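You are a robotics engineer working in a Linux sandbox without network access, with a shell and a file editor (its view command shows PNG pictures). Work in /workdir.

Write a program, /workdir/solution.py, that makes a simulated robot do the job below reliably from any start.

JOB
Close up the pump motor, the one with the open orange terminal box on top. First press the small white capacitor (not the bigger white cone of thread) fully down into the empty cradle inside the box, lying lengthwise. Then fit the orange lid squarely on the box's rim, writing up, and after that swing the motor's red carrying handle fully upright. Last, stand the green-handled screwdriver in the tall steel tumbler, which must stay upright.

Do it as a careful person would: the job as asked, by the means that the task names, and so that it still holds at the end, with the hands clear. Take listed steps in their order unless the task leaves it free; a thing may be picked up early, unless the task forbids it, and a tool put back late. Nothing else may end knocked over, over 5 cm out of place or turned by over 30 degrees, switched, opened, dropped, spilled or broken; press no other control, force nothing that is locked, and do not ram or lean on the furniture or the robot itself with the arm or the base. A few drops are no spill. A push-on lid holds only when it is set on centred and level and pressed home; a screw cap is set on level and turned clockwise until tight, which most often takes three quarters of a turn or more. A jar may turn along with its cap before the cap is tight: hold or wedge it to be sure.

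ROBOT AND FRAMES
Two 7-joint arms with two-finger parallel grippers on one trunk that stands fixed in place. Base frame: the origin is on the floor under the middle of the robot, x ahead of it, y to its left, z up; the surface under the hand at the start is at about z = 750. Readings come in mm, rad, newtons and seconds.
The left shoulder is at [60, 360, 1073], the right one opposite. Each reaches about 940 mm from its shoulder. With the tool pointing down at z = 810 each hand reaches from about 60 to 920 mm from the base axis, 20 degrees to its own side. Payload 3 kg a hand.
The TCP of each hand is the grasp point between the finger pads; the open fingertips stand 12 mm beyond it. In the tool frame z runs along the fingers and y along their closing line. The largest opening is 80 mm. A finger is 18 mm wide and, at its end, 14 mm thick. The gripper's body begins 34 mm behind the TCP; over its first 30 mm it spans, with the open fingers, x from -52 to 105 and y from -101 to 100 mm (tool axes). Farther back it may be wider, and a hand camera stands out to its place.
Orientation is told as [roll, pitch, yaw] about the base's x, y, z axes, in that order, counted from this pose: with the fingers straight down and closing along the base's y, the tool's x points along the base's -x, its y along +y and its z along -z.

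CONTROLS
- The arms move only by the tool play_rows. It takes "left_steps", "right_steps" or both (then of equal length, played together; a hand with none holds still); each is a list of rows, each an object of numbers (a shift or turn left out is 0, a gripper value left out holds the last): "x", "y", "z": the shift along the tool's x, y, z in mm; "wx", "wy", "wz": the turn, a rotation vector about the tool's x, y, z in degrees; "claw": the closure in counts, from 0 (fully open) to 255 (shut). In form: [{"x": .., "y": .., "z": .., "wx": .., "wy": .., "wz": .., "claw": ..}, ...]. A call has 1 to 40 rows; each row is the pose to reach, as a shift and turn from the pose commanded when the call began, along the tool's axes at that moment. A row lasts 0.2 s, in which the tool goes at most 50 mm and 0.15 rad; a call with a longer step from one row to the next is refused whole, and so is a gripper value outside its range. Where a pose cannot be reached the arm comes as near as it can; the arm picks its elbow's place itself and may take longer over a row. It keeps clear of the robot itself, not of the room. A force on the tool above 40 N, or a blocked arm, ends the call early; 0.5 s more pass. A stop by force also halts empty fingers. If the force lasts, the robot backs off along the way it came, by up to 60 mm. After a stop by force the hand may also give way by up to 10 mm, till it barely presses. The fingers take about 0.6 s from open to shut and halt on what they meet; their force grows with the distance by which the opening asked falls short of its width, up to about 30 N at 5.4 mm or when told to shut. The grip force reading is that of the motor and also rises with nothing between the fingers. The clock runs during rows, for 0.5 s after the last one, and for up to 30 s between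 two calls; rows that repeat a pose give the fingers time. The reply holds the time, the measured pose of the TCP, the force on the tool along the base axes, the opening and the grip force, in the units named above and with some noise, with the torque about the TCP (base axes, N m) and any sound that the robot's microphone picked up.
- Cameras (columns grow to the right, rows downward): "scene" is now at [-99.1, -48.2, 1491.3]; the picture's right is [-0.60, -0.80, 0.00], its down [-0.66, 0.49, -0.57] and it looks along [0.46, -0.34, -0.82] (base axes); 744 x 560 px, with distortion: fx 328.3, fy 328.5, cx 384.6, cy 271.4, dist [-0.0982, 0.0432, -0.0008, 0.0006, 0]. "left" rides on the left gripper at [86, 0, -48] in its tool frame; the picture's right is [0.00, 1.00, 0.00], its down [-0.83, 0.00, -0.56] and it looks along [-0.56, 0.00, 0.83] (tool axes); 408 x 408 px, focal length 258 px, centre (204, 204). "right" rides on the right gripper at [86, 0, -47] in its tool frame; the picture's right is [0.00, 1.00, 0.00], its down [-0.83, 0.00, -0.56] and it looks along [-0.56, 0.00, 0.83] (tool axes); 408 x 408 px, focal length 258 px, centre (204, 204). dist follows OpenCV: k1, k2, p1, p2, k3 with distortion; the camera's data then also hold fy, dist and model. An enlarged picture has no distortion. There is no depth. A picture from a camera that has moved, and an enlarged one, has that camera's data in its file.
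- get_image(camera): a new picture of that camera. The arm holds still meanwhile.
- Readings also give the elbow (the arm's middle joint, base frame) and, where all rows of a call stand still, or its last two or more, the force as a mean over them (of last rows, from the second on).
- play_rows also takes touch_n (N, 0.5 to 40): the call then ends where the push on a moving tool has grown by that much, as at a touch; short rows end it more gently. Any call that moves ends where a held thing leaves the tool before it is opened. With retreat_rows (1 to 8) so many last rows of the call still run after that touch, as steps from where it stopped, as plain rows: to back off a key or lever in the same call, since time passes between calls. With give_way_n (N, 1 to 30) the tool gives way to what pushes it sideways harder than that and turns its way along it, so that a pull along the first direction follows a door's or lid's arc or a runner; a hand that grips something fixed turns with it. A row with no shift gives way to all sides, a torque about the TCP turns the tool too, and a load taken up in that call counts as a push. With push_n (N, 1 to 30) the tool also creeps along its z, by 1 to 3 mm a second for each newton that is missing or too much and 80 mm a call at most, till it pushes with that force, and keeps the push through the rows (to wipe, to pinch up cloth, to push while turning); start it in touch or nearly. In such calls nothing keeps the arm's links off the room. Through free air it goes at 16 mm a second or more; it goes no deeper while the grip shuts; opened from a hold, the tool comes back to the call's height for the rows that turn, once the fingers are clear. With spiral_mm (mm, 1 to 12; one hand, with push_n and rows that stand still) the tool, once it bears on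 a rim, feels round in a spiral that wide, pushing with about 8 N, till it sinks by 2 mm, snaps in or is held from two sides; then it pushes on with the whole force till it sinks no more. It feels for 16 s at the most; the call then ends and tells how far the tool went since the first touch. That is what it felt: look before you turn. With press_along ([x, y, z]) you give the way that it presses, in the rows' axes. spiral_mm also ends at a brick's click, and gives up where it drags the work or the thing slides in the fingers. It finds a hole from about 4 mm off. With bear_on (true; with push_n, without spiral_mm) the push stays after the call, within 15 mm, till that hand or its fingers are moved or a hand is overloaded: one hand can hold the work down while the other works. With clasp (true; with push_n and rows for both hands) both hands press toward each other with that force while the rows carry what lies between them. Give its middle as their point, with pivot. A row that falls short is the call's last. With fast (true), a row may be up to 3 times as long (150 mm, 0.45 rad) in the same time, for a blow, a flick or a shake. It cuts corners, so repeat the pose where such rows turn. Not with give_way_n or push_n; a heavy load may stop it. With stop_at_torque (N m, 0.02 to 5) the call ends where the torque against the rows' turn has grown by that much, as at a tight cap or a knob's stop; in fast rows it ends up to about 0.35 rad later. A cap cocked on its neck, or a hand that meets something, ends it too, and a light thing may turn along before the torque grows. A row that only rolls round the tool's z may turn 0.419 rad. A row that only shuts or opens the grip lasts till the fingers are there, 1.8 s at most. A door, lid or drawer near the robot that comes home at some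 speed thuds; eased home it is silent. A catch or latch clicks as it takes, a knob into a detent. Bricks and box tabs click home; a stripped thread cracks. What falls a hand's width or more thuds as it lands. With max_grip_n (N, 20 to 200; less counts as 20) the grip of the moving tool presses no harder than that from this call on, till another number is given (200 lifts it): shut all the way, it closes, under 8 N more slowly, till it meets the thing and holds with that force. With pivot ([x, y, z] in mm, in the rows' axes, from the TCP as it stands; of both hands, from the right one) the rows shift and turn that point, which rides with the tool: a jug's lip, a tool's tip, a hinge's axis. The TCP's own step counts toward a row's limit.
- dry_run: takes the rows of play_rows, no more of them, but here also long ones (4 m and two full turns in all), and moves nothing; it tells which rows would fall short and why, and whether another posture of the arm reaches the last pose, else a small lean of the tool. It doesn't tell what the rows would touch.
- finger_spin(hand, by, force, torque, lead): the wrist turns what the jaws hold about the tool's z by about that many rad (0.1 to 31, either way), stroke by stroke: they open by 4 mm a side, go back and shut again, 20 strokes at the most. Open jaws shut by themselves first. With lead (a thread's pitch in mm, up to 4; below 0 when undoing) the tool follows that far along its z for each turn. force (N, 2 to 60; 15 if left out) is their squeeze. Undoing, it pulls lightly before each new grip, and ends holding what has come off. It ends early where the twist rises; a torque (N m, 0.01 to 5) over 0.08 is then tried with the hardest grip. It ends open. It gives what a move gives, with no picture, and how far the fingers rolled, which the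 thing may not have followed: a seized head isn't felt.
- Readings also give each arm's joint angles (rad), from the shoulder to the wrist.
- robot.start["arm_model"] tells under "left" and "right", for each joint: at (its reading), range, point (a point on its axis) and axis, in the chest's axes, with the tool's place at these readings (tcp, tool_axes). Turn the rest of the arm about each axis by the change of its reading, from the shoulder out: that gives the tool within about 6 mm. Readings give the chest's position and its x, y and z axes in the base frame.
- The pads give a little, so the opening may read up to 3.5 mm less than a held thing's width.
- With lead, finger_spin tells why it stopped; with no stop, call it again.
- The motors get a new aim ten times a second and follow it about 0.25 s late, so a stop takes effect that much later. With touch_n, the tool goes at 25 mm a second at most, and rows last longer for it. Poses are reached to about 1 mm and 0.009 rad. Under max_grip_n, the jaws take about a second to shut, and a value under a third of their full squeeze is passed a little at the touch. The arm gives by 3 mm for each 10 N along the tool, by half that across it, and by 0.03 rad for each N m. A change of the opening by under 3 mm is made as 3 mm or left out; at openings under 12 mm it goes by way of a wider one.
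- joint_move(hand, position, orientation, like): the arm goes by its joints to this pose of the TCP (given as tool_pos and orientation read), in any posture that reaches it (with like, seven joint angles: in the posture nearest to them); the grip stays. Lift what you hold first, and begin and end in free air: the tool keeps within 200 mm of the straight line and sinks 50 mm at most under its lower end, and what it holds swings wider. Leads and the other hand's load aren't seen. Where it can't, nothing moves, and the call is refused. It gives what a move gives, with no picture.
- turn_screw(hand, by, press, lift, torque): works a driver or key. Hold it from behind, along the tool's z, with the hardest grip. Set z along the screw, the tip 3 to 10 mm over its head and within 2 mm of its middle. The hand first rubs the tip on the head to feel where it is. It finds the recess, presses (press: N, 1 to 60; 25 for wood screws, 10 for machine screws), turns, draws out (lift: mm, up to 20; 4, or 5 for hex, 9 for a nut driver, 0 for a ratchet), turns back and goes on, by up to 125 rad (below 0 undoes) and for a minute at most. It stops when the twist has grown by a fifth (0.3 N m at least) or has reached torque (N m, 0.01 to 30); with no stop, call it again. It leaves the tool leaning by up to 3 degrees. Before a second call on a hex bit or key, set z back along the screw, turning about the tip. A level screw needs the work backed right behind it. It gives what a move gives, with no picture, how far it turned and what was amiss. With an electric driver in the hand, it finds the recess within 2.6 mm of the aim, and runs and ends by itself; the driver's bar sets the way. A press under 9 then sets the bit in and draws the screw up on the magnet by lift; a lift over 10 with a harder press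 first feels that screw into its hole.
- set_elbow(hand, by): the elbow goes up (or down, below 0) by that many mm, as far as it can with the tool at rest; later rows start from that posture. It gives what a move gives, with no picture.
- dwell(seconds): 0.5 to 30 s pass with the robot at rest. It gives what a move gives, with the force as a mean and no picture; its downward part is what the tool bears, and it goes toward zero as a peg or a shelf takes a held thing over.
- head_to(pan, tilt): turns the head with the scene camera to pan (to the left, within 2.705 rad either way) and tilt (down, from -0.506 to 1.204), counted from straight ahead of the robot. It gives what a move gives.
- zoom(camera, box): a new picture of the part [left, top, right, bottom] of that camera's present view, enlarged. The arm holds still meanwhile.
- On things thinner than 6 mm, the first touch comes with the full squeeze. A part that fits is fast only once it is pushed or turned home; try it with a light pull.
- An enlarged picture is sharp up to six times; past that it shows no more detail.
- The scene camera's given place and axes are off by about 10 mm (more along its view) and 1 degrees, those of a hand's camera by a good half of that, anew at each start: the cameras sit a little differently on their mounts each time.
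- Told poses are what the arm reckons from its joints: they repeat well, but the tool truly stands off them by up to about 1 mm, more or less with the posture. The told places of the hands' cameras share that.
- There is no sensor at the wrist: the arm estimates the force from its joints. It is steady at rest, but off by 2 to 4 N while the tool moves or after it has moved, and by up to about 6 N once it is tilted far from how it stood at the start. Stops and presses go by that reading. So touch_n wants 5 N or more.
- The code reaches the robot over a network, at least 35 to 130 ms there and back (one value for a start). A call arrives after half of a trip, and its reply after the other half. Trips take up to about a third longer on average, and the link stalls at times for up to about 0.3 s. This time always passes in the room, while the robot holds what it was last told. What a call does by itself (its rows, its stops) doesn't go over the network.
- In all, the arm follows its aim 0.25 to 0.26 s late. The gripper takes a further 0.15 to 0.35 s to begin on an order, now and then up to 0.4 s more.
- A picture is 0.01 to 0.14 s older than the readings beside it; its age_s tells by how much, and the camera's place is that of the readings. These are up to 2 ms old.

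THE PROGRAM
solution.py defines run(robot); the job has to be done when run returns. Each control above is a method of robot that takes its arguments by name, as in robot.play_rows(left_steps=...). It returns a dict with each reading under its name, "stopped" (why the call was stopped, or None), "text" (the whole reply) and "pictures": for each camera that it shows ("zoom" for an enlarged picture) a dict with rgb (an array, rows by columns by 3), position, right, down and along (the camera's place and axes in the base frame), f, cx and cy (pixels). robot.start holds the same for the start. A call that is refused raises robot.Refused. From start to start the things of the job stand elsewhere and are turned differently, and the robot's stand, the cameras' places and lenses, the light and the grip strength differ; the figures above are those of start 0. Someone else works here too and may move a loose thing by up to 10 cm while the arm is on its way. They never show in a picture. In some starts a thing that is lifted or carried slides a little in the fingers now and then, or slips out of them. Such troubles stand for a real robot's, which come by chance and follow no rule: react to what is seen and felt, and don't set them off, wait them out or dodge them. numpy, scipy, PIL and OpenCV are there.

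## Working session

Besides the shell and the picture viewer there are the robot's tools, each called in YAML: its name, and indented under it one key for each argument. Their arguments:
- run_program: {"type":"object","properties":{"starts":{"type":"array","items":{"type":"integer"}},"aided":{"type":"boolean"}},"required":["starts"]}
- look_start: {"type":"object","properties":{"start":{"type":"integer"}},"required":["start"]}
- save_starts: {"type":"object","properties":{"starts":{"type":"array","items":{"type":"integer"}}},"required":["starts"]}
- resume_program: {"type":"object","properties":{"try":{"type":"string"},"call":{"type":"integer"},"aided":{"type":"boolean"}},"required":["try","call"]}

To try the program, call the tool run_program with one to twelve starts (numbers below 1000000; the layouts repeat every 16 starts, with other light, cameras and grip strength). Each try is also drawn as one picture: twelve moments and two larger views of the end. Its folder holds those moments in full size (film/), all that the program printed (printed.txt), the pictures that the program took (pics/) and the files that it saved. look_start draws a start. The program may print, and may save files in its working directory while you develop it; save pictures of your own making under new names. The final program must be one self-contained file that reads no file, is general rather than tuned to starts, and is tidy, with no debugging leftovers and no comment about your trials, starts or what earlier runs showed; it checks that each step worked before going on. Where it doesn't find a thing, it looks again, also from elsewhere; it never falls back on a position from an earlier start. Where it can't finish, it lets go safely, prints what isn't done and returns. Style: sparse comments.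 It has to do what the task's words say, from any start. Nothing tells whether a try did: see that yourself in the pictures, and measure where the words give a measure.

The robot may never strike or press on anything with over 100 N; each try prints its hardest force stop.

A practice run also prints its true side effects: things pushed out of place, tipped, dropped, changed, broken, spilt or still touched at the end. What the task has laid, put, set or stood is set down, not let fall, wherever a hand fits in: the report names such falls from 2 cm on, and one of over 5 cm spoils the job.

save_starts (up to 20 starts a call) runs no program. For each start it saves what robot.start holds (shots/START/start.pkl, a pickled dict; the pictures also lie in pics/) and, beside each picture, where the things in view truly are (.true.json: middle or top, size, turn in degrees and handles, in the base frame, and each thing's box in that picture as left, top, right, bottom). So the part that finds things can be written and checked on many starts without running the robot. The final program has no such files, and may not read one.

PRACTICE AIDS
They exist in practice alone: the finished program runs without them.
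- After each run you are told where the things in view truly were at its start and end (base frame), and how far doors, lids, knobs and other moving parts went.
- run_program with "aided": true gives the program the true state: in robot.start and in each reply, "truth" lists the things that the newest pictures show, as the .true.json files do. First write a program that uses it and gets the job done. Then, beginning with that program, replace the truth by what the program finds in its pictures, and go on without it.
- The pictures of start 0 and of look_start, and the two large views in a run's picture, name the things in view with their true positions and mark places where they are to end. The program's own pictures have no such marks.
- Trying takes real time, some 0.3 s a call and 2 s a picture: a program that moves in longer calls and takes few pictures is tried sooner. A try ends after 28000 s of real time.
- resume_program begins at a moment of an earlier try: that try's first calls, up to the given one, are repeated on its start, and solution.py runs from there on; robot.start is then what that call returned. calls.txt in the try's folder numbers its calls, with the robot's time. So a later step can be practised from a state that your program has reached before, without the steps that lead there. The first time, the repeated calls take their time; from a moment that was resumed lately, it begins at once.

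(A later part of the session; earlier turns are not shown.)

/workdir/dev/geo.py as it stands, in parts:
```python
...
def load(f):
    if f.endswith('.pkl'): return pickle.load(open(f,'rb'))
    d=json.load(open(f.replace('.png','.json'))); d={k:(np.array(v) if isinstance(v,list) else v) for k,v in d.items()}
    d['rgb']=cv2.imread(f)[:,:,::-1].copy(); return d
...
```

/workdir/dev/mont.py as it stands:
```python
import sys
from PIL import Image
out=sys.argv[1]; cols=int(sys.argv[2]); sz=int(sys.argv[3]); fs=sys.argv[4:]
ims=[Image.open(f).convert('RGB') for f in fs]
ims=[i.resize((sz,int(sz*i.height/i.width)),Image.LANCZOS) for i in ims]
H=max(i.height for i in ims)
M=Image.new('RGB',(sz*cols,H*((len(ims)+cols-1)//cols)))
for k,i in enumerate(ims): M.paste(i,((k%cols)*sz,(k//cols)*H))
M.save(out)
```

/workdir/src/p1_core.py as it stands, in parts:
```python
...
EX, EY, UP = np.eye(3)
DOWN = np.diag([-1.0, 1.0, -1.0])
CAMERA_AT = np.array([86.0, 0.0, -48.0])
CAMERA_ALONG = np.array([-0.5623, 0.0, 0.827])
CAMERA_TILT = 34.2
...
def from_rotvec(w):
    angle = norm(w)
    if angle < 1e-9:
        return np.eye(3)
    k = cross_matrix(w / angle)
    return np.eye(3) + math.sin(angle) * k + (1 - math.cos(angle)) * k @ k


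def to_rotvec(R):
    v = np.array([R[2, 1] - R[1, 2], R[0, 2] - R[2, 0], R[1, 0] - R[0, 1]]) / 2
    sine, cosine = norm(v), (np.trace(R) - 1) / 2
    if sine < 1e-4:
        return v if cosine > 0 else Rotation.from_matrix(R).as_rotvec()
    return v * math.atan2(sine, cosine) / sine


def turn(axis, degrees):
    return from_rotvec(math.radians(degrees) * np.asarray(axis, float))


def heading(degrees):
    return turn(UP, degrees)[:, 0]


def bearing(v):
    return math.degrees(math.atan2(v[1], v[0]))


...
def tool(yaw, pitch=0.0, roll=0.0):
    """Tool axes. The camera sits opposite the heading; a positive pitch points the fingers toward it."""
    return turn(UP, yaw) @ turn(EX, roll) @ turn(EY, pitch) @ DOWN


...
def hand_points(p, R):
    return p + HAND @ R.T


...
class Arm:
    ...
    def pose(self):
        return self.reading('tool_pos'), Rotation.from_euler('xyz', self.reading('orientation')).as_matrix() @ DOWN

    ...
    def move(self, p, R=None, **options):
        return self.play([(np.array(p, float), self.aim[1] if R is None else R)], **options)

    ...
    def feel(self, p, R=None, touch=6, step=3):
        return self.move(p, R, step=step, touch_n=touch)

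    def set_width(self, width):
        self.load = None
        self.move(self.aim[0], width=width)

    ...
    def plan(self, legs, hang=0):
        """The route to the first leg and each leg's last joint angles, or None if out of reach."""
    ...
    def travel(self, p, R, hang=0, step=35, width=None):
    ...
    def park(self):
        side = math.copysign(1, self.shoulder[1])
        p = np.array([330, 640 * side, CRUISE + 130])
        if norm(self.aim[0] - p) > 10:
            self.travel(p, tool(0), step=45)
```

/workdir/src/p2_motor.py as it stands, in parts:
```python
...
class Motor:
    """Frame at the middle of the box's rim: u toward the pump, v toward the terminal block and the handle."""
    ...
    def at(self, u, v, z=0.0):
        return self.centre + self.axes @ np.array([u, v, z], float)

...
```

View /workdir/pics/v.png

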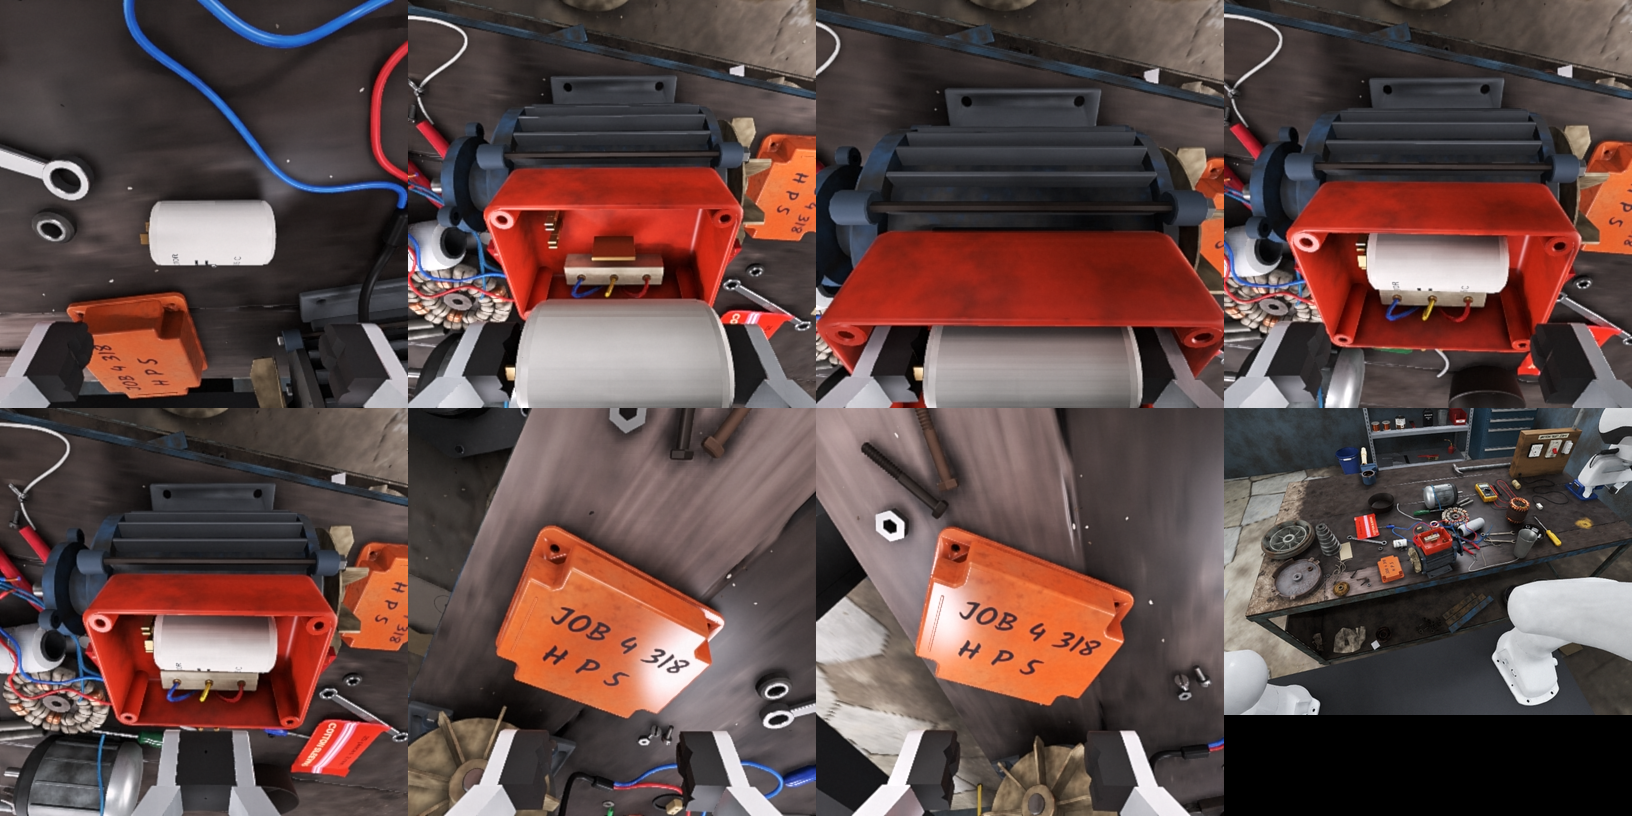

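```bash
cd /workdir; cut -c1-90 runs/011_start7/calls.txt | sed -n 1,20p; cat > dev/x2.py <<'E'

def T(r,name):
    for t in r.get('truth') or []:
        if t['name']==name: return t
import pickle,time
def run(robot):
    state=dict(robot.start); L=Arm(robot,'left',state); Rr=Arm(robot,'right',state)
    def tr(name,cam='scene',save=None):
        r=robot.get_image(camera=cam); t=T(r,name)
        if save: p=r['pictures'][cam]; pickle.dump(dict(p,truth=r.get('truth')),open(save+'.pkl','wb')); cv2.imwrite(save+'.png',p['rgb'][:,:,::-1])
        return t
    def br(t): return t and [t.get(k) for k in('centre','yaw','tilt','foot_top_z','now') if k in t]
    m=Motor(T(state,'terminal box rim')['top'],-79.2)
    cap=T(state,'new capacitor'); a=L; Rr.park()
    Rp=tool(m.yaw+90); P=m.at(0,-14.3,-11)
    def probe(tag,offs,R,d=12):
        for du,dv in offs:
            Q=P+du*m.u+dv*m.v
            a.move(Q+22*UP,R); s=a.feel(Q-d*UP,step=3); print(tag,du,dv,s,np.round((a.pose[0]-P)@m.axes,1),np.round(np.degrees(to_rotvec(a.pose[1]@R.T))@m.axes,1),a.opening)
            a.move(Q+22*UP,R)
    a.travel(P+60*UP,Rp,width=64)
    probe('empty',[(-4,0),(-2,0),(0,0),(2,0),(4,0)],Rp,25)
    a.move(P+30*UP,width=71); probe('empty71',[(-2,0),(0,0),(2,0)],Rp,25)
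    C=np.array(cap['centre']); C[2]=771; R=tool(cap['yaw']+90)
    a.travel(C+60*UP,R,width=80); a.feel(C); a.set_width(0)
    a.travel(P+60*UP,Rp)
    probe('cap',[(4,0),(2,0),(2,1.5),(2,-1.5),(2,3),(2,-3),(0,0),(-2,0)],Rp)
E
cat src/p1_core.py src/p2_motor.py dev/x2.py > solution.py
```

```text
1 2.7 s play_rows
2 6.7 s play_rows
3 6.7 s get_image
4 6.9 s dry_run
5 6.9 s dry_run
6 12.6 s play_rows
7 15.6 s play_rows
8 15.7 s get_image
9 20.5 s play_rows
10 22.2 s play_rows
11 28.8 s play_rows
12 31.2 s play_rows
13 31.3 s get_image
14 32.1 s play_rows
15 34.7 s play_rows
16 34.8 s get_image
17 38.6 s play_rows
18 38.7 s get_image
19 39.5 s play_rows
20 39.5 s get_image
```

run_program:
  starts: [7,10]
  aided: true

```text
start 7: the program ran to its end; ended at 88 s after 57 calls; force stops 0; side effects: capacitor is still touched; picture: runs/012_start7/film.png
truly, at the start (base frame, mm): new capacitor middle [608.0, -53.0, 766.0], turned 87.0 degrees; capacitor cradle top [465.0, -182.0, 869.0], turned -79.0 degrees; terminal box lid middle [484.0, 4.0, 763.0], turned -173.0 degrees; terminal box rim top [479.0, -179.0, 902.0], turned -79.0 degrees; carrying handle middle [536.0, -168.0, 862.0], turned to -110.0 degrees (shut -110.0, open 0.0); green screwdriver middle [800.0, -239.0, 760.0], turned -90.0 degrees; steel tumbler middle [439.0, -560.0, 808.0], turned -169.0 degrees; stepped coil former middle [663.0, 249.0, 817.0], turned -90.0 degrees; shaft seal middle [606.0, 33.0, 753.0], turned -90.0 degrees; ring spanner middle [673.0, 91.0, 754.0], turned 65.0 degrees; casing bolt middle [496.0, 152.0, 753.0], turned -34.0 degrees; insulating paper scrap middle [635.0, 188.0, 751.0], its own corners [[583.0, 207.0, 750.0], [589.0, 157.0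, 750.0], [686.0, 170.0, 750.0], [680.0, 219.0, 750.0]], 100% lying open; rusty casing bolt middle [464.0, 123.0, 753.0], turned 90.0 degrees; cotton string middle [529.0, 204.0, 752.0]; motor fan middle [466.0, -110.0, 812.0], turned to 0.0 degrees (shut 0.0, open 360.0); casing bolt middle [446.0, 111.0, 753.0], turned 124.0 degrees
truly, at the end (base frame, mm): new capacitor middle [464.0, -180.0, 909.0], turned -79.0 degrees; capacitor cradle top [465.0, -182.0, 869.0], turned -79.0 degrees; terminal box lid middle [484.0, 4.0, 763.0], turned -173.0 degrees; terminal box rim top [479.0, -179.0, 902.0], turned -79.0 degrees; carrying handle middle [536.0, -168.0, 862.0], turned to -110.0 degrees (shut -110.0, open 0.0); green screwdriver middle [800.0, -239.0, 760.0], turned -90.0 degrees; steel tumbler middle [439.0, -560.0, 808.0], turned -169.0 degrees; pump motor middle [482.0, -197.0, 826.0], turned -79.0 degrees; motor fan middle [466.0, -110.0, 812.0], turned to 0.0 degrees (shut 0.0, open 360.0); black motor cable middle [545.0, -144.0, 809.0]; taped cable joint middle [596.0, -162.0, 755.0], turned 0.0 degrees; 8 mm steel nut middle [580.0, -76.0, 752.0], turned -44.0 degrees; pliers handle middle [552.0, -321.0, 756.0], turned to -0.0 degrees (shut 0.0, open 30.0); lid screw middle [578.0, -61.0, 753.0], turned 62.0 degrees; lid screw middle [450.0, -355.0, 753.0], turned 2.0 degrees; lid screw middle [588.0, -54.0, 753.0], turned -119.0 degrees
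truly, parts that move: carrying handle turns from -110 (shut) to 0 (open) degrees: -110 at the start, -110 to -110 on the way, -110 at the end; motor fan turns from 0 (shut) to 360 (open) degrees: 0 at the start, 0 to 0 on the way, 0 at the end; pliers handle turns from 0 (shut) to 30 (open) degrees: -0 at the start, -0 to -0 on the way, -0 at the end
empty -4 0 True [-3.5 -0.2 10.4] [ 0.1 -0.2  0.1] 64.0
empty -2 0 True [-1.5  0.3 10.4] [-0.3 -0.   0.1] 64.0
empty 0 0 True [-0.1 -0.1 10.2] [ 0.2 -0.4 -0. ] 64.0
empty 2 0 True [2.  0.2 3.1] [ 0.   0.2 -0. ] 63.8
empty 4 0 True [4.5 0.1 6. ] [ 0.  -0.1  0. ] 64.0
empty71 -2 0 True [-1.5 -0.5 23.2] [ 0.   0.5 -0. ] 71.0
empty71 0 0 True [0.4 0.2 5.5] [-0.  -0.4 -0.3] 71.0
empty71 2 0 True [ 1.4  0.6 21.8] [0.2 0.1 0.2] 70.6
cap 4 0 True [ 4.8  0.4 17.8] [ 0.1 -0.3  0.2] 63.7
cap 2 0 True [ 1.8 -0.7  2.4] [0.3 0.1 0.2] 63.7
cap 2 1.5 True [2.6 1.6 8.1] [ 0.1 -0.3 -0.3] 63.7
cap 2 -1.5 True [ 2.4 -1.1  8.9] [ 0.1  0.1 -0. ] 63.7
cap 2 3 True [2.1 2.6 8.4] [ 0.1 -0.2 -0.1] 63.7
cap 2 -3 True [ 2.1 -3.1  9. ] [ 0.1 -0.2 -0.1] 63.7
cap 0 0 True [ 0.4  0.7 10.3] [-0.2 -0.4  0.4] 63.7
cap -2 0 True [-1.7  0.3 10.5] [ 0.1  0.1 -0.2] 63.7

start 10: the program ran to its end; ended at 74 s after 55 calls; force stops 1, the hardest at 44 N; side effects: capacitor is still touched; picture: runs/012_start10/film.png
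truly, at the start (base frame, mm): new capacitor middle [650.0, 18.0, 766.0], turned -90.0 degrees; capacitor cradle top [465.0, -132.0, 869.0], turned -79.0 degrees; terminal box lid middle [485.0, 49.0, 763.0], turned -92.0 degrees; terminal box rim top [479.0, -129.0, 902.0], turned -79.0 degrees; carrying handle middle [536.0, -118.0, 862.0], turned to -110.0 degrees (shut -110.0, open 0.0); green screwdriver middle [800.0, -189.0, 760.0], turned -90.0 degrees; steel tumbler middle [461.0, -436.0, 807.0], turned -90.0 degrees; white thread cone middle [628.0, -347.0, 777.0], turned -69.0 degrees; thin wire offcut middle [534.0, -420.0, 757.0]; thin wire offcut middle [525.0, -421.0, 755.0]; rusty 12 mm nut middle [556.0, -409.0, 753.0], turned -21.0 degrees; long tie bolt middle [514.0, -418.0, 753.0], turned -126.0 degrees; 18 mm steel washer middle [576.0, -420.0, 751.0], turned -90.0 degrees; teal wire middle [600.0, -338.0, 761.0]; combination spanner middle [528.0, -454.0, 754.0], turned -107.0 degrees; combination spanner middle [573.0, -467.0, 754.0], turned -98.0 degrees
truly, at the end (base frame, mm): new capacitor middle [465.0, -130.0, 908.0], turned -79.0 degrees; capacitor cradle top [463.0, -130.0, 869.0], turned -79.0 degrees; terminal box lid middle [485.0, 49.0, 763.0], turned -92.0 degrees; carrying handle middle [534.0, -117.0, 862.0], turned to -110.0 degrees (shut -110.0, open 0.0); green screwdriver middle [800.0, -189.0, 760.0], turned -90.0 degrees; steel tumbler middle [461.0, -436.0, 807.0], turned -90.0 degrees; pump motor middle [480.0, -146.0, 826.0], turned -79.0 degrees; motor fan middle [463.0, -59.0, 812.0], turned to -0.4 degrees (shut 0.0, open 360.0); black motor cable middle [544.0, -94.0, 809.0]; taped cable joint middle [596.0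, -112.0, 755.0], turned 0.0 degrees; 8 mm steel nut middle [580.0, -26.0, 752.0], turned -44.0 degrees; pliers handle middle [552.0, -271.0, 756.0], turned to -0.0 degrees (shut 0.0, open 30.0); lid screw middle [578.0, -11.0, 753.0], turned 62.0 degrees; lid screw middle [450.0, -305.0, 753.0], turned 2.0 degrees; lid screw middle [589.0, -4.0, 753.0], turned -118.0 degrees; 14 mm steel washer middle [635.0, -158.0, 751.0], turned -90.0 degrees
truly, parts that move: carrying handle turns from -110 (shut) to 0 (open) degrees: -110 at the start, -110 to -110 on the way, -110 at the end; motor fan turns from 0 (shut) to 360 (open) degrees: 0 at the start, -0.4 to 0 on the way, -0.4 at the end; pliers handle turns from 0 (shut) to 30 (open) degrees: -0 at the start, -0 to -0 on the way, -0 at the end
empty -4 0 True [-3.7  0.1 10.3] [ 0.2 -0.2 -0.2] 63.8
empty -2 0 True [-2.   0.2 10.4] [-0.2  0.1  0.3] 63.8
empty 0 0 True [ 0.2 -0.4 10.2] [ 0.1 -0.1 -0.2] 63.8
empty 2 0 True [1.7 0.3 1.6] [ 0.1 -0.3  0.2] 63.8
empty 4 0 True [ 2.4 -1.   5.3] [-0.2 -0.1 -0.2] 63.8
empty71 -2 0 True [-2.3  0.2  5. ] [-0.3  0.2 -0.2] 70.7
empty71 0 0 True [-0.6  0.2 16.7] [0.  0.  0.1] 70.3
empty71 2 0 True [-0.3  0.1 22.5] [ 0.   0.1 -0. ] 69.5
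cap 4 0 True [ 4.7  0.8 23.2] [-0.1 -0.4 -0.1] 63.8
cap 2 0 True [ 2.4 -0.9 18.9] [-0.   0.4  0. ] 63.8
cap 2 1.5 True [ 2.4  1.8 18.8] [ 0.2 -0.2 -0. ] 63.8
cap 2 -1.5 True [ 1.5 -1.2  6. ] [-0.2 -0.   0. ] 63.8
cap 2 3 True [ 2.7  3.3 18.5] [ 0.2 -0.2 -0. ] 63.8
cap 2 -3 True [ 1.3 -2.4  4.3] [ 0.1 -0.1  0. ] 63.8
cap 0 0 True [ 0.7 -0.2  5.8] [0.1 0.  0. ] 63.8
cap -2 0 True [-2.4  0.  10.4] [0.1 0.  0. ] 63.8
```

```bash
cd /workdir; cat > src/p3_cam.py <<'E'


# ---------------------------------------------------------------- pictures

class Picture:
    def __init__(self, data, tool_axes=None, mount=None):
        self.data, self.tool_axes = data, tool_axes
        self.rgb = np.asarray(data['rgb'], np.float32)
        self.focal = np.array([data['f'], data.get('fy') or data['f']], float)
        self.middle = np.array([data['cx'], data['cy']], float)
        self.position, self.axes = self.placed(mount)

    def placed(self, mount):
        position = np.array(self.data['position'], float)
        axes = np.array([self.data[k] for k in ('right', 'down', 'along')], float).T
        if mount is None:
            return position, axes
        return position + self.tool_axes @ mount[:3], from_rotvec(self.tool_axes @ np.radians(mount[3:])) @ axes

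    def project(self, points, mount=None):
        position, axes = (self.position, self.axes) if mount is None else self.placed(mount)
        q = (points - position) @ axes
        xy = q[..., :2] / np.maximum(q[..., 2:], 1e-3)
        if self.data.get('dist') is not None:
            k1, k2 = self.data['dist'][:2]
            r2 = np.minimum((xy ** 2).sum(-1, keepdims=True), 4)
            xy = xy * (1 + k1 * r2 + k2 * r2 ** 2)
        return self.middle + self.focal * xy

    def on_plane(self, pixels, z):
        xy = (np.asarray(pixels, float) - self.middle) / self.focal
        rays = xy @ self.axes[:, :2].T + self.axes[:, 2]
        return self.position + rays * (z - self.position[2]) / rays[..., 2:]

    def sample(self, points, image=None):
        pixels = np.clip(self.project(points), -1e4, 1e4).astype(np.float32)
        flat = pixels if pixels.ndim == 3 else pixels.reshape(1, -1, 2)
        values = cv2.remap(self.rgb if image is None else image, flat, None, cv2.INTER_LINEAR)
        return values if pixels.ndim == 3 else values[0]


class Plan:
    """A level grid on which pictures are laid out as seen from straight above."""

    def __init__(self, centre, half, cell, yaw=0.0):
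        self.centre, self.cell, self.axes = np.array(centre, float), cell, turn(UP, yaw)
        self.count = int(half / cell)
        steps = np.arange(2 * self.count + 1)
        self.points = self.at(np.stack(np.meshgrid(steps, steps), -1))

    def at(self, cells):
        return self.centre + (np.asarray(cells, float) - self.count) * self.cell @ self.axes[:, :2].T


def peaks(response, radius, most):
    """Local maxima as (column, row, value), refined to a fraction of a cell."""
    size = 2 * radius + 1
    top = (response == cv2.dilate(response, np.ones((size, size), np.uint8))) & (response > 0)
    top[[0, -1]] = top[:, [0, -1]] = False
    rows, columns = np.nonzero(top)

    def vertex(a, b, c):
        return (a - c) / min(2 * (a - 2 * b + c), -1e-9)

    order = np.argsort(-response[rows, columns])[:most]
    return np.array([(j + vertex(*response[i, j - 1:j + 2]), i + vertex(*response[i - 1:i + 2, j]), response[i, j])
                     for i, j in zip(rows[order], columns[order])]).reshape(-1, 3)
E
cat > dev/hooks.py <<'E'

import pickle,time
def T(r,name):
    for t in r.get('truth') or []:
        if t['name']==name: return t
def br(t): return t and [t.get(k) for k in('centre','yaw','tilt','foot_top_z','now') if k in t]
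def dump(name,data,R=None,truth=None,**kw):
    pickle.dump(dict(data=data,R=R,truth=truth,**kw),open(name+'.pkl','wb')); cv2.imwrite(name+'.png',np.asarray(data['rgb'])[:,:,::-1])
E
cat > dev/x3.py <<'E'

def view_pose(target,distance,yaw,slant=0,aside=15):
    R=tool(yaw,CAMERA_TILT-aside-slant)
    return target+distance*(UP*math.cos(math.radians(slant))-heading(yaw)*math.sin(math.radians(slant)))-R@CAMERA_AT,R
def run(robot):
    state=dict(robot.start); L=Arm(robot,'left',state); Rr=Arm(robot,'right',state)
    def snap(a,name,target=None,radius=None):
        p,R=a.pose
        if target is None: r=robot.get_image(camera=a.side); d=r['pictures'][a.side]
        else:
            q=(target-p)@R-CAMERA_AT; z=q@CAMERA_ALONG; c=204+258.3*np.array([q[1],q@np.cross(CAMERA_ALONG,EY)])/z; h=min(204,258.3*radius/z); c=np.clip(c,h,408-h)
            r=robot.zoom(camera=a.side,box=[int(x) for x in np.r_[c-h,c+h]]); d=r['pictures']['zoom']
        dump(name,d,R,r.get('truth'),pose=p,other=(L if a is Rr else Rr).pose); return r
    def go(a,target,dist,yaw,slant,aside=15):
        for dy in (0,20,-20,40,-40,60,-60,90,-90,120,-120,150,-150,180):
            p,R=view_pose(target,dist,yaw+dy,slant,aside)
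            if a.plan([[(p,R)]]): a.travel(p,R); return yaw+dy
        print('no view')
    Rr.park(); L.park(); robot.head_to(pan=-0.1,tilt=0.88); r=robot.get_image(camera='scene'); dump('scene',r['pictures']['scene'],None,r['truth'])
    G={t['name']:t for t in state['truth']+r['truth']+robot.start['truth']}
    box=np.array(G['terminal box rim']['top']); lid=np.array(G['terminal box lid']['centre']); cap=np.array(G['new capacitor']['centre'])
    sd=np.array(G['green screwdriver']['handles'][0]); tum=np.array(G['steel tumbler']['centre']); tum[2]=864
    for a,sg in((L,-1),(Rr,1)):
        y0=bearing(box-a.shoulder)
        for k,(dy,d,sl) in enumerate([(0,300,0),(0,200,28),(sg*85,260,25),(sg*170,200,0)]):
            y=go(a,box,d,y0+dy,sl); snap(a,f'{a.side}_box{k}',box,95)
        if a is L:
            go(a,lid,330,-100,0); snap(a,'lid',lid,110); go(a,cap,330,-100,0); snap(a,'cap_far',cap,150)
            R=tool(G['new capacitor']['yaw']+90)
            if not a.plan([[(cap+70*UP,R)]]): R=tool(G['new capacitor']['yaw']-90)
            a.travel(cap+70*UP,R); snap(a,'cap_near')
            a.park()
    a=Rr
    y=go(a,tum,260,90,0); snap(a,'tum0',tum,150); go(a,tum,260,y,25); snap(a,'tum1',tum,150); go(a,tum,260,y+90,25); snap(a,'tum2',tum,150)
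    if sd[1]>50: a.park(); a=L
    y=bearing(sd-a.shoulder)+180; tg=sd+[-20,0,0]
    p,R=view_pose(tg,350,y,-10,10)
    for k,o in enumerate([(0,0),(0,45),(0,-45),(-45,0)]):
        a.travel(p+turn(UP,y+180)@[o[0],o[1],0],R); snap(a,f'st{k}')
    snap(a,'sd',sd,110); a.park()
    if G['terminal box rim']['top'][0]>570:
        Rr.travel(np.array([520,-60,1150.]),tool(0))
        for k,yaw in enumerate((0,90,180)):
            Rr.travel(np.array([520,-60,1150.]),tool(yaw),width=30 if k<2 else 80)
            R=turn(UP,-90)@turn(EY,CAMERA_TILT-90)@DOWN
            if k==0: L.travel(np.array([520,330,1190.])-R@CAMERA_AT,R)
            snap(L,f'hand{k}',np.array([520,-60,1200.]),150)
E
cat src/p1_core.py src/p2_motor.py src/p3_cam.py dev/hooks.py dev/x3.py > solution.py
```

```text
(no output)
```

run_program:
  starts: [11,1]
  aided: true

```text
start 11: the program ran to its end; ended at 109 s after 52 calls; force stops 0; side effects: none; picture: runs/013_start11/film.png
truly, at the start (base frame, mm): new capacitor middle [750.0, 18.0, 766.0], turned -90.0 degrees; capacitor cradle top [565.0, -132.0, 869.0], turned -79.0 degrees; terminal box lid middle [545.0, 28.0, 763.0], turned 14.0 degrees; terminal box rim top [579.0, -129.0, 902.0], turned -79.0 degrees; carrying handle middle [636.0, -118.0, 862.0], turned to -110.0 degrees (shut -110.0, open 0.0); green screwdriver middle [900.0, -189.0, 760.0], turned -90.0 degrees; steel tumbler middle [535.0, -405.0, 807.0], turned 10.0 degrees; pump motor middle [583.0, -147.0, 826.0], turned -79.0 degrees; lid screw middle [550.0, -305.0, 753.0], turned 2.0 degrees; lid screw middle [574.0, -312.0, 753.0], turned -68.0 degrees; thick cotton string middle [549.0, -342.0, 752.0]; white thread middle [517.0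, -353.0, 751.0]; pliers handle middle [652.0, -271.0, 756.0], turned to -0.0 degrees (shut 0.0, open 30.0); red pliers middle [672.0, -287.0, 756.0], turned -151.0 degrees; long tie bolt middle [614.0, -418.0, 753.0], turned -126.0 degrees; thin wire offcut middle [634.0, -420.0, 757.0]
truly, at the end (base frame, mm): new capacitor middle [750.0, 18.0, 766.0], turned -90.0 degrees; capacitor cradle top [565.0, -132.0, 869.0], turned -79.0 degrees; terminal box lid middle [545.0, 28.0, 763.0], turned 14.0 degrees; terminal box rim top [579.0, -129.0, 902.0], turned -79.0 degrees; carrying handle middle [636.0, -118.0, 862.0], turned to -110.0 degrees (shut -110.0, open 0.0); green screwdriver middle [900.0, -189.0, 760.0], turned -90.0 degrees; steel tumbler middle [535.0, -405.0, 807.0], turned 10.0 degrees; motor fan middle [566.0, -60.0, 812.0], turned to 0.0 degrees (shut 0.0, open 360.0); pump motor middle [583.0, -147.0, 826.0], turned -79.0 degrees; black motor cable middle [645.0, -94.0, 809.0]; lid screw middle [678.0, -11.0, 753.0], turned 62.0 degrees; 8 mm steel nut middle [680.0, -26.0, 752.0], turned -44.0 degrees; lid screw middle [689.0, -4.0, 753.0], turned -118.0 degrees; 13 mm steel nut middle [530.0, 145.0, 753.0], turned -90.0 degrees
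truly, parts that move: carrying handle turns from -110 (shut) to 0 (open) degrees: -110 at the start, -110 to -110 on the way, -110 at the end; pliers handle turns from 0 (shut) to 30 (open) degrees: -0 at the start, -0 to -0 on the way, -0 at the end; motor fan turns from 0 (shut) to 360 (open) degrees: 0 at the start, 0 to 0 on the way, 0 at the end

start 1: the program ran to its end; ended at 94 s after 47 calls; force stops 0; side effects: none; picture: runs/013_start1/film.png
truly, at the start (base frame, mm): new capacitor middle [616.0, 421.0, 766.0], turned -144.0 degrees; capacitor cradle top [515.0, 118.0, 869.0], turned -79.0 degrees; terminal box lid middle [510.0, 307.0, 763.0], turned -33.0 degrees; terminal box rim top [529.0, 121.0, 902.0], turned -79.0 degrees; carrying handle middle [586.0, 132.0, 862.0], turned to -110.0 degrees (shut -110.0, open 0.0); green screwdriver middle [850.0, 61.0, 760.0], turned -90.0 degrees; steel tumbler middle [486.0, -243.0, 808.0], turned 105.0 degrees; lid screw middle [524.0, -62.0, 753.0], turned -68.0 degrees; thick cotton string middle [499.0, -92.0, 752.0]; lid screw middle [500.0, -55.0, 753.0], turned 2.0 degrees; thin wire offcut middle [584.0, -170.0, 757.0]; thin wire offcut middle [575.0, -171.0, 755.0]; long tie bolt middle [564.0, -168.0, 753.0], turned -126.0 degrees; white thread middle [466.0, -104.0, 751.0]; white thread cone middle [678.0, -97.0, 777.0], turned -69.0 degrees; teal wire middle [650.0, -88.0, 761.0]
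truly, at the end (base frame, mm): new capacitor middle [616.0, 421.0, 766.0], turned -144.0 degrees; capacitor cradle top [515.0, 118.0, 869.0], turned -79.0 degrees; terminal box lid middle [510.0, 307.0, 763.0], turned -33.0 degrees; terminal box rim top [529.0, 121.0, 902.0], turned -79.0 degrees; carrying handle middle [586.0, 132.0, 862.0], turned to -110.0 degrees (shut -110.0, open 0.0); green screwdriver middle [850.0, 61.0, 760.0], turned -90.0 degrees; steel tumbler middle [486.0, -243.0, 808.0], turned 105.0 degrees; brass impeller middle [485.0, 502.0, 757.0], turned -90.0 degrees; ceiling fan cover middle [561.0, 672.0, 771.0], turned -90.0 degrees
truly, parts that move: carrying handle turns from -110 (shut) to 0 (open) degrees: -110 at the start, -110 to -110 on the way, -110 at the end; motor fan turns from 0 (shut) to 360 (open) degrees: 0 at the start, 0 to 0 on the way, 0 at the end; pliers handle turns from 0 (shut) to 30 (open) degrees: -0 at the start, -0 to -0 on the way, -0 at the end
```

```bash
cd /workdir; d=runs/013_start11; e=runs/013_start1; python dev/mont.py pics/v.png 5 326 $d/left_box[0-3].png $d/lid.png $d/tum?.png $d/st0.png $d/sd.png $e/right_box[0-3].png $e/lid.png $e/tum?.png $e/st0.png $e/sd.png
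cat > dev/lib.py <<'E'
import sys,glob,os
for f in sorted(glob.glob('/workdir/src/p*.py')): exec(compile(open(f).read(),f,'exec'))
exec(open('/workdir/dev/hooks.py').read())
def ld(f,mount=None):
    d=pickle.load(open(f if f.endswith('.pkl') else f+'.pkl','rb')); p=Picture(d['data'],d['R'],mount); p.meta=d; return p
def show(ims,cols,name='/workdir/pics/v.png'):
    H=max(i.shape[0] for i in ims); W=max(i.shape[1] for i in ims)
    M=np.zeros((H*((len(ims)+cols-1)//cols),W*cols,3),np.uint8)
    for k,i in enumerate(ims):
        i=np.clip(i,0,255).astype(np.uint8)
        if i.ndim==2: i=np.dstack([i]*3)
        M[k//cols*H:k//cols*H+i.shape[0],k%cols*W:k%cols*W+i.shape[1]]=i
    cv2.imwrite(name,M[:,:,::-1])
np.set_printoptions(suppress=True,precision=2,linewidth=200)
E
python - <<'E'
exec(open('/workdir/dev/lib.py').read())
ims=[]
for k in range(3):
    p=ld(f'/workdir/runs/013_start11/hand{k}'); P,R=p.meta['other']; im=p.rgb.copy(); im=cv2.resize(im,None,fx=1.33,fy=1.33)
    for X in hand_points(P,R): cv2.circle(im,tuple(int(x*1.33) for x in p.project(X)),1,(0,255,0),-1)
    cv2.circle(im,tuple(int(x*1.33) for x in p.project(P)),2,(255,0,0),-1); ims.append(im)
show(ims,3,'/workdir/pics/w.png')
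E
```

```text
(no output)
```

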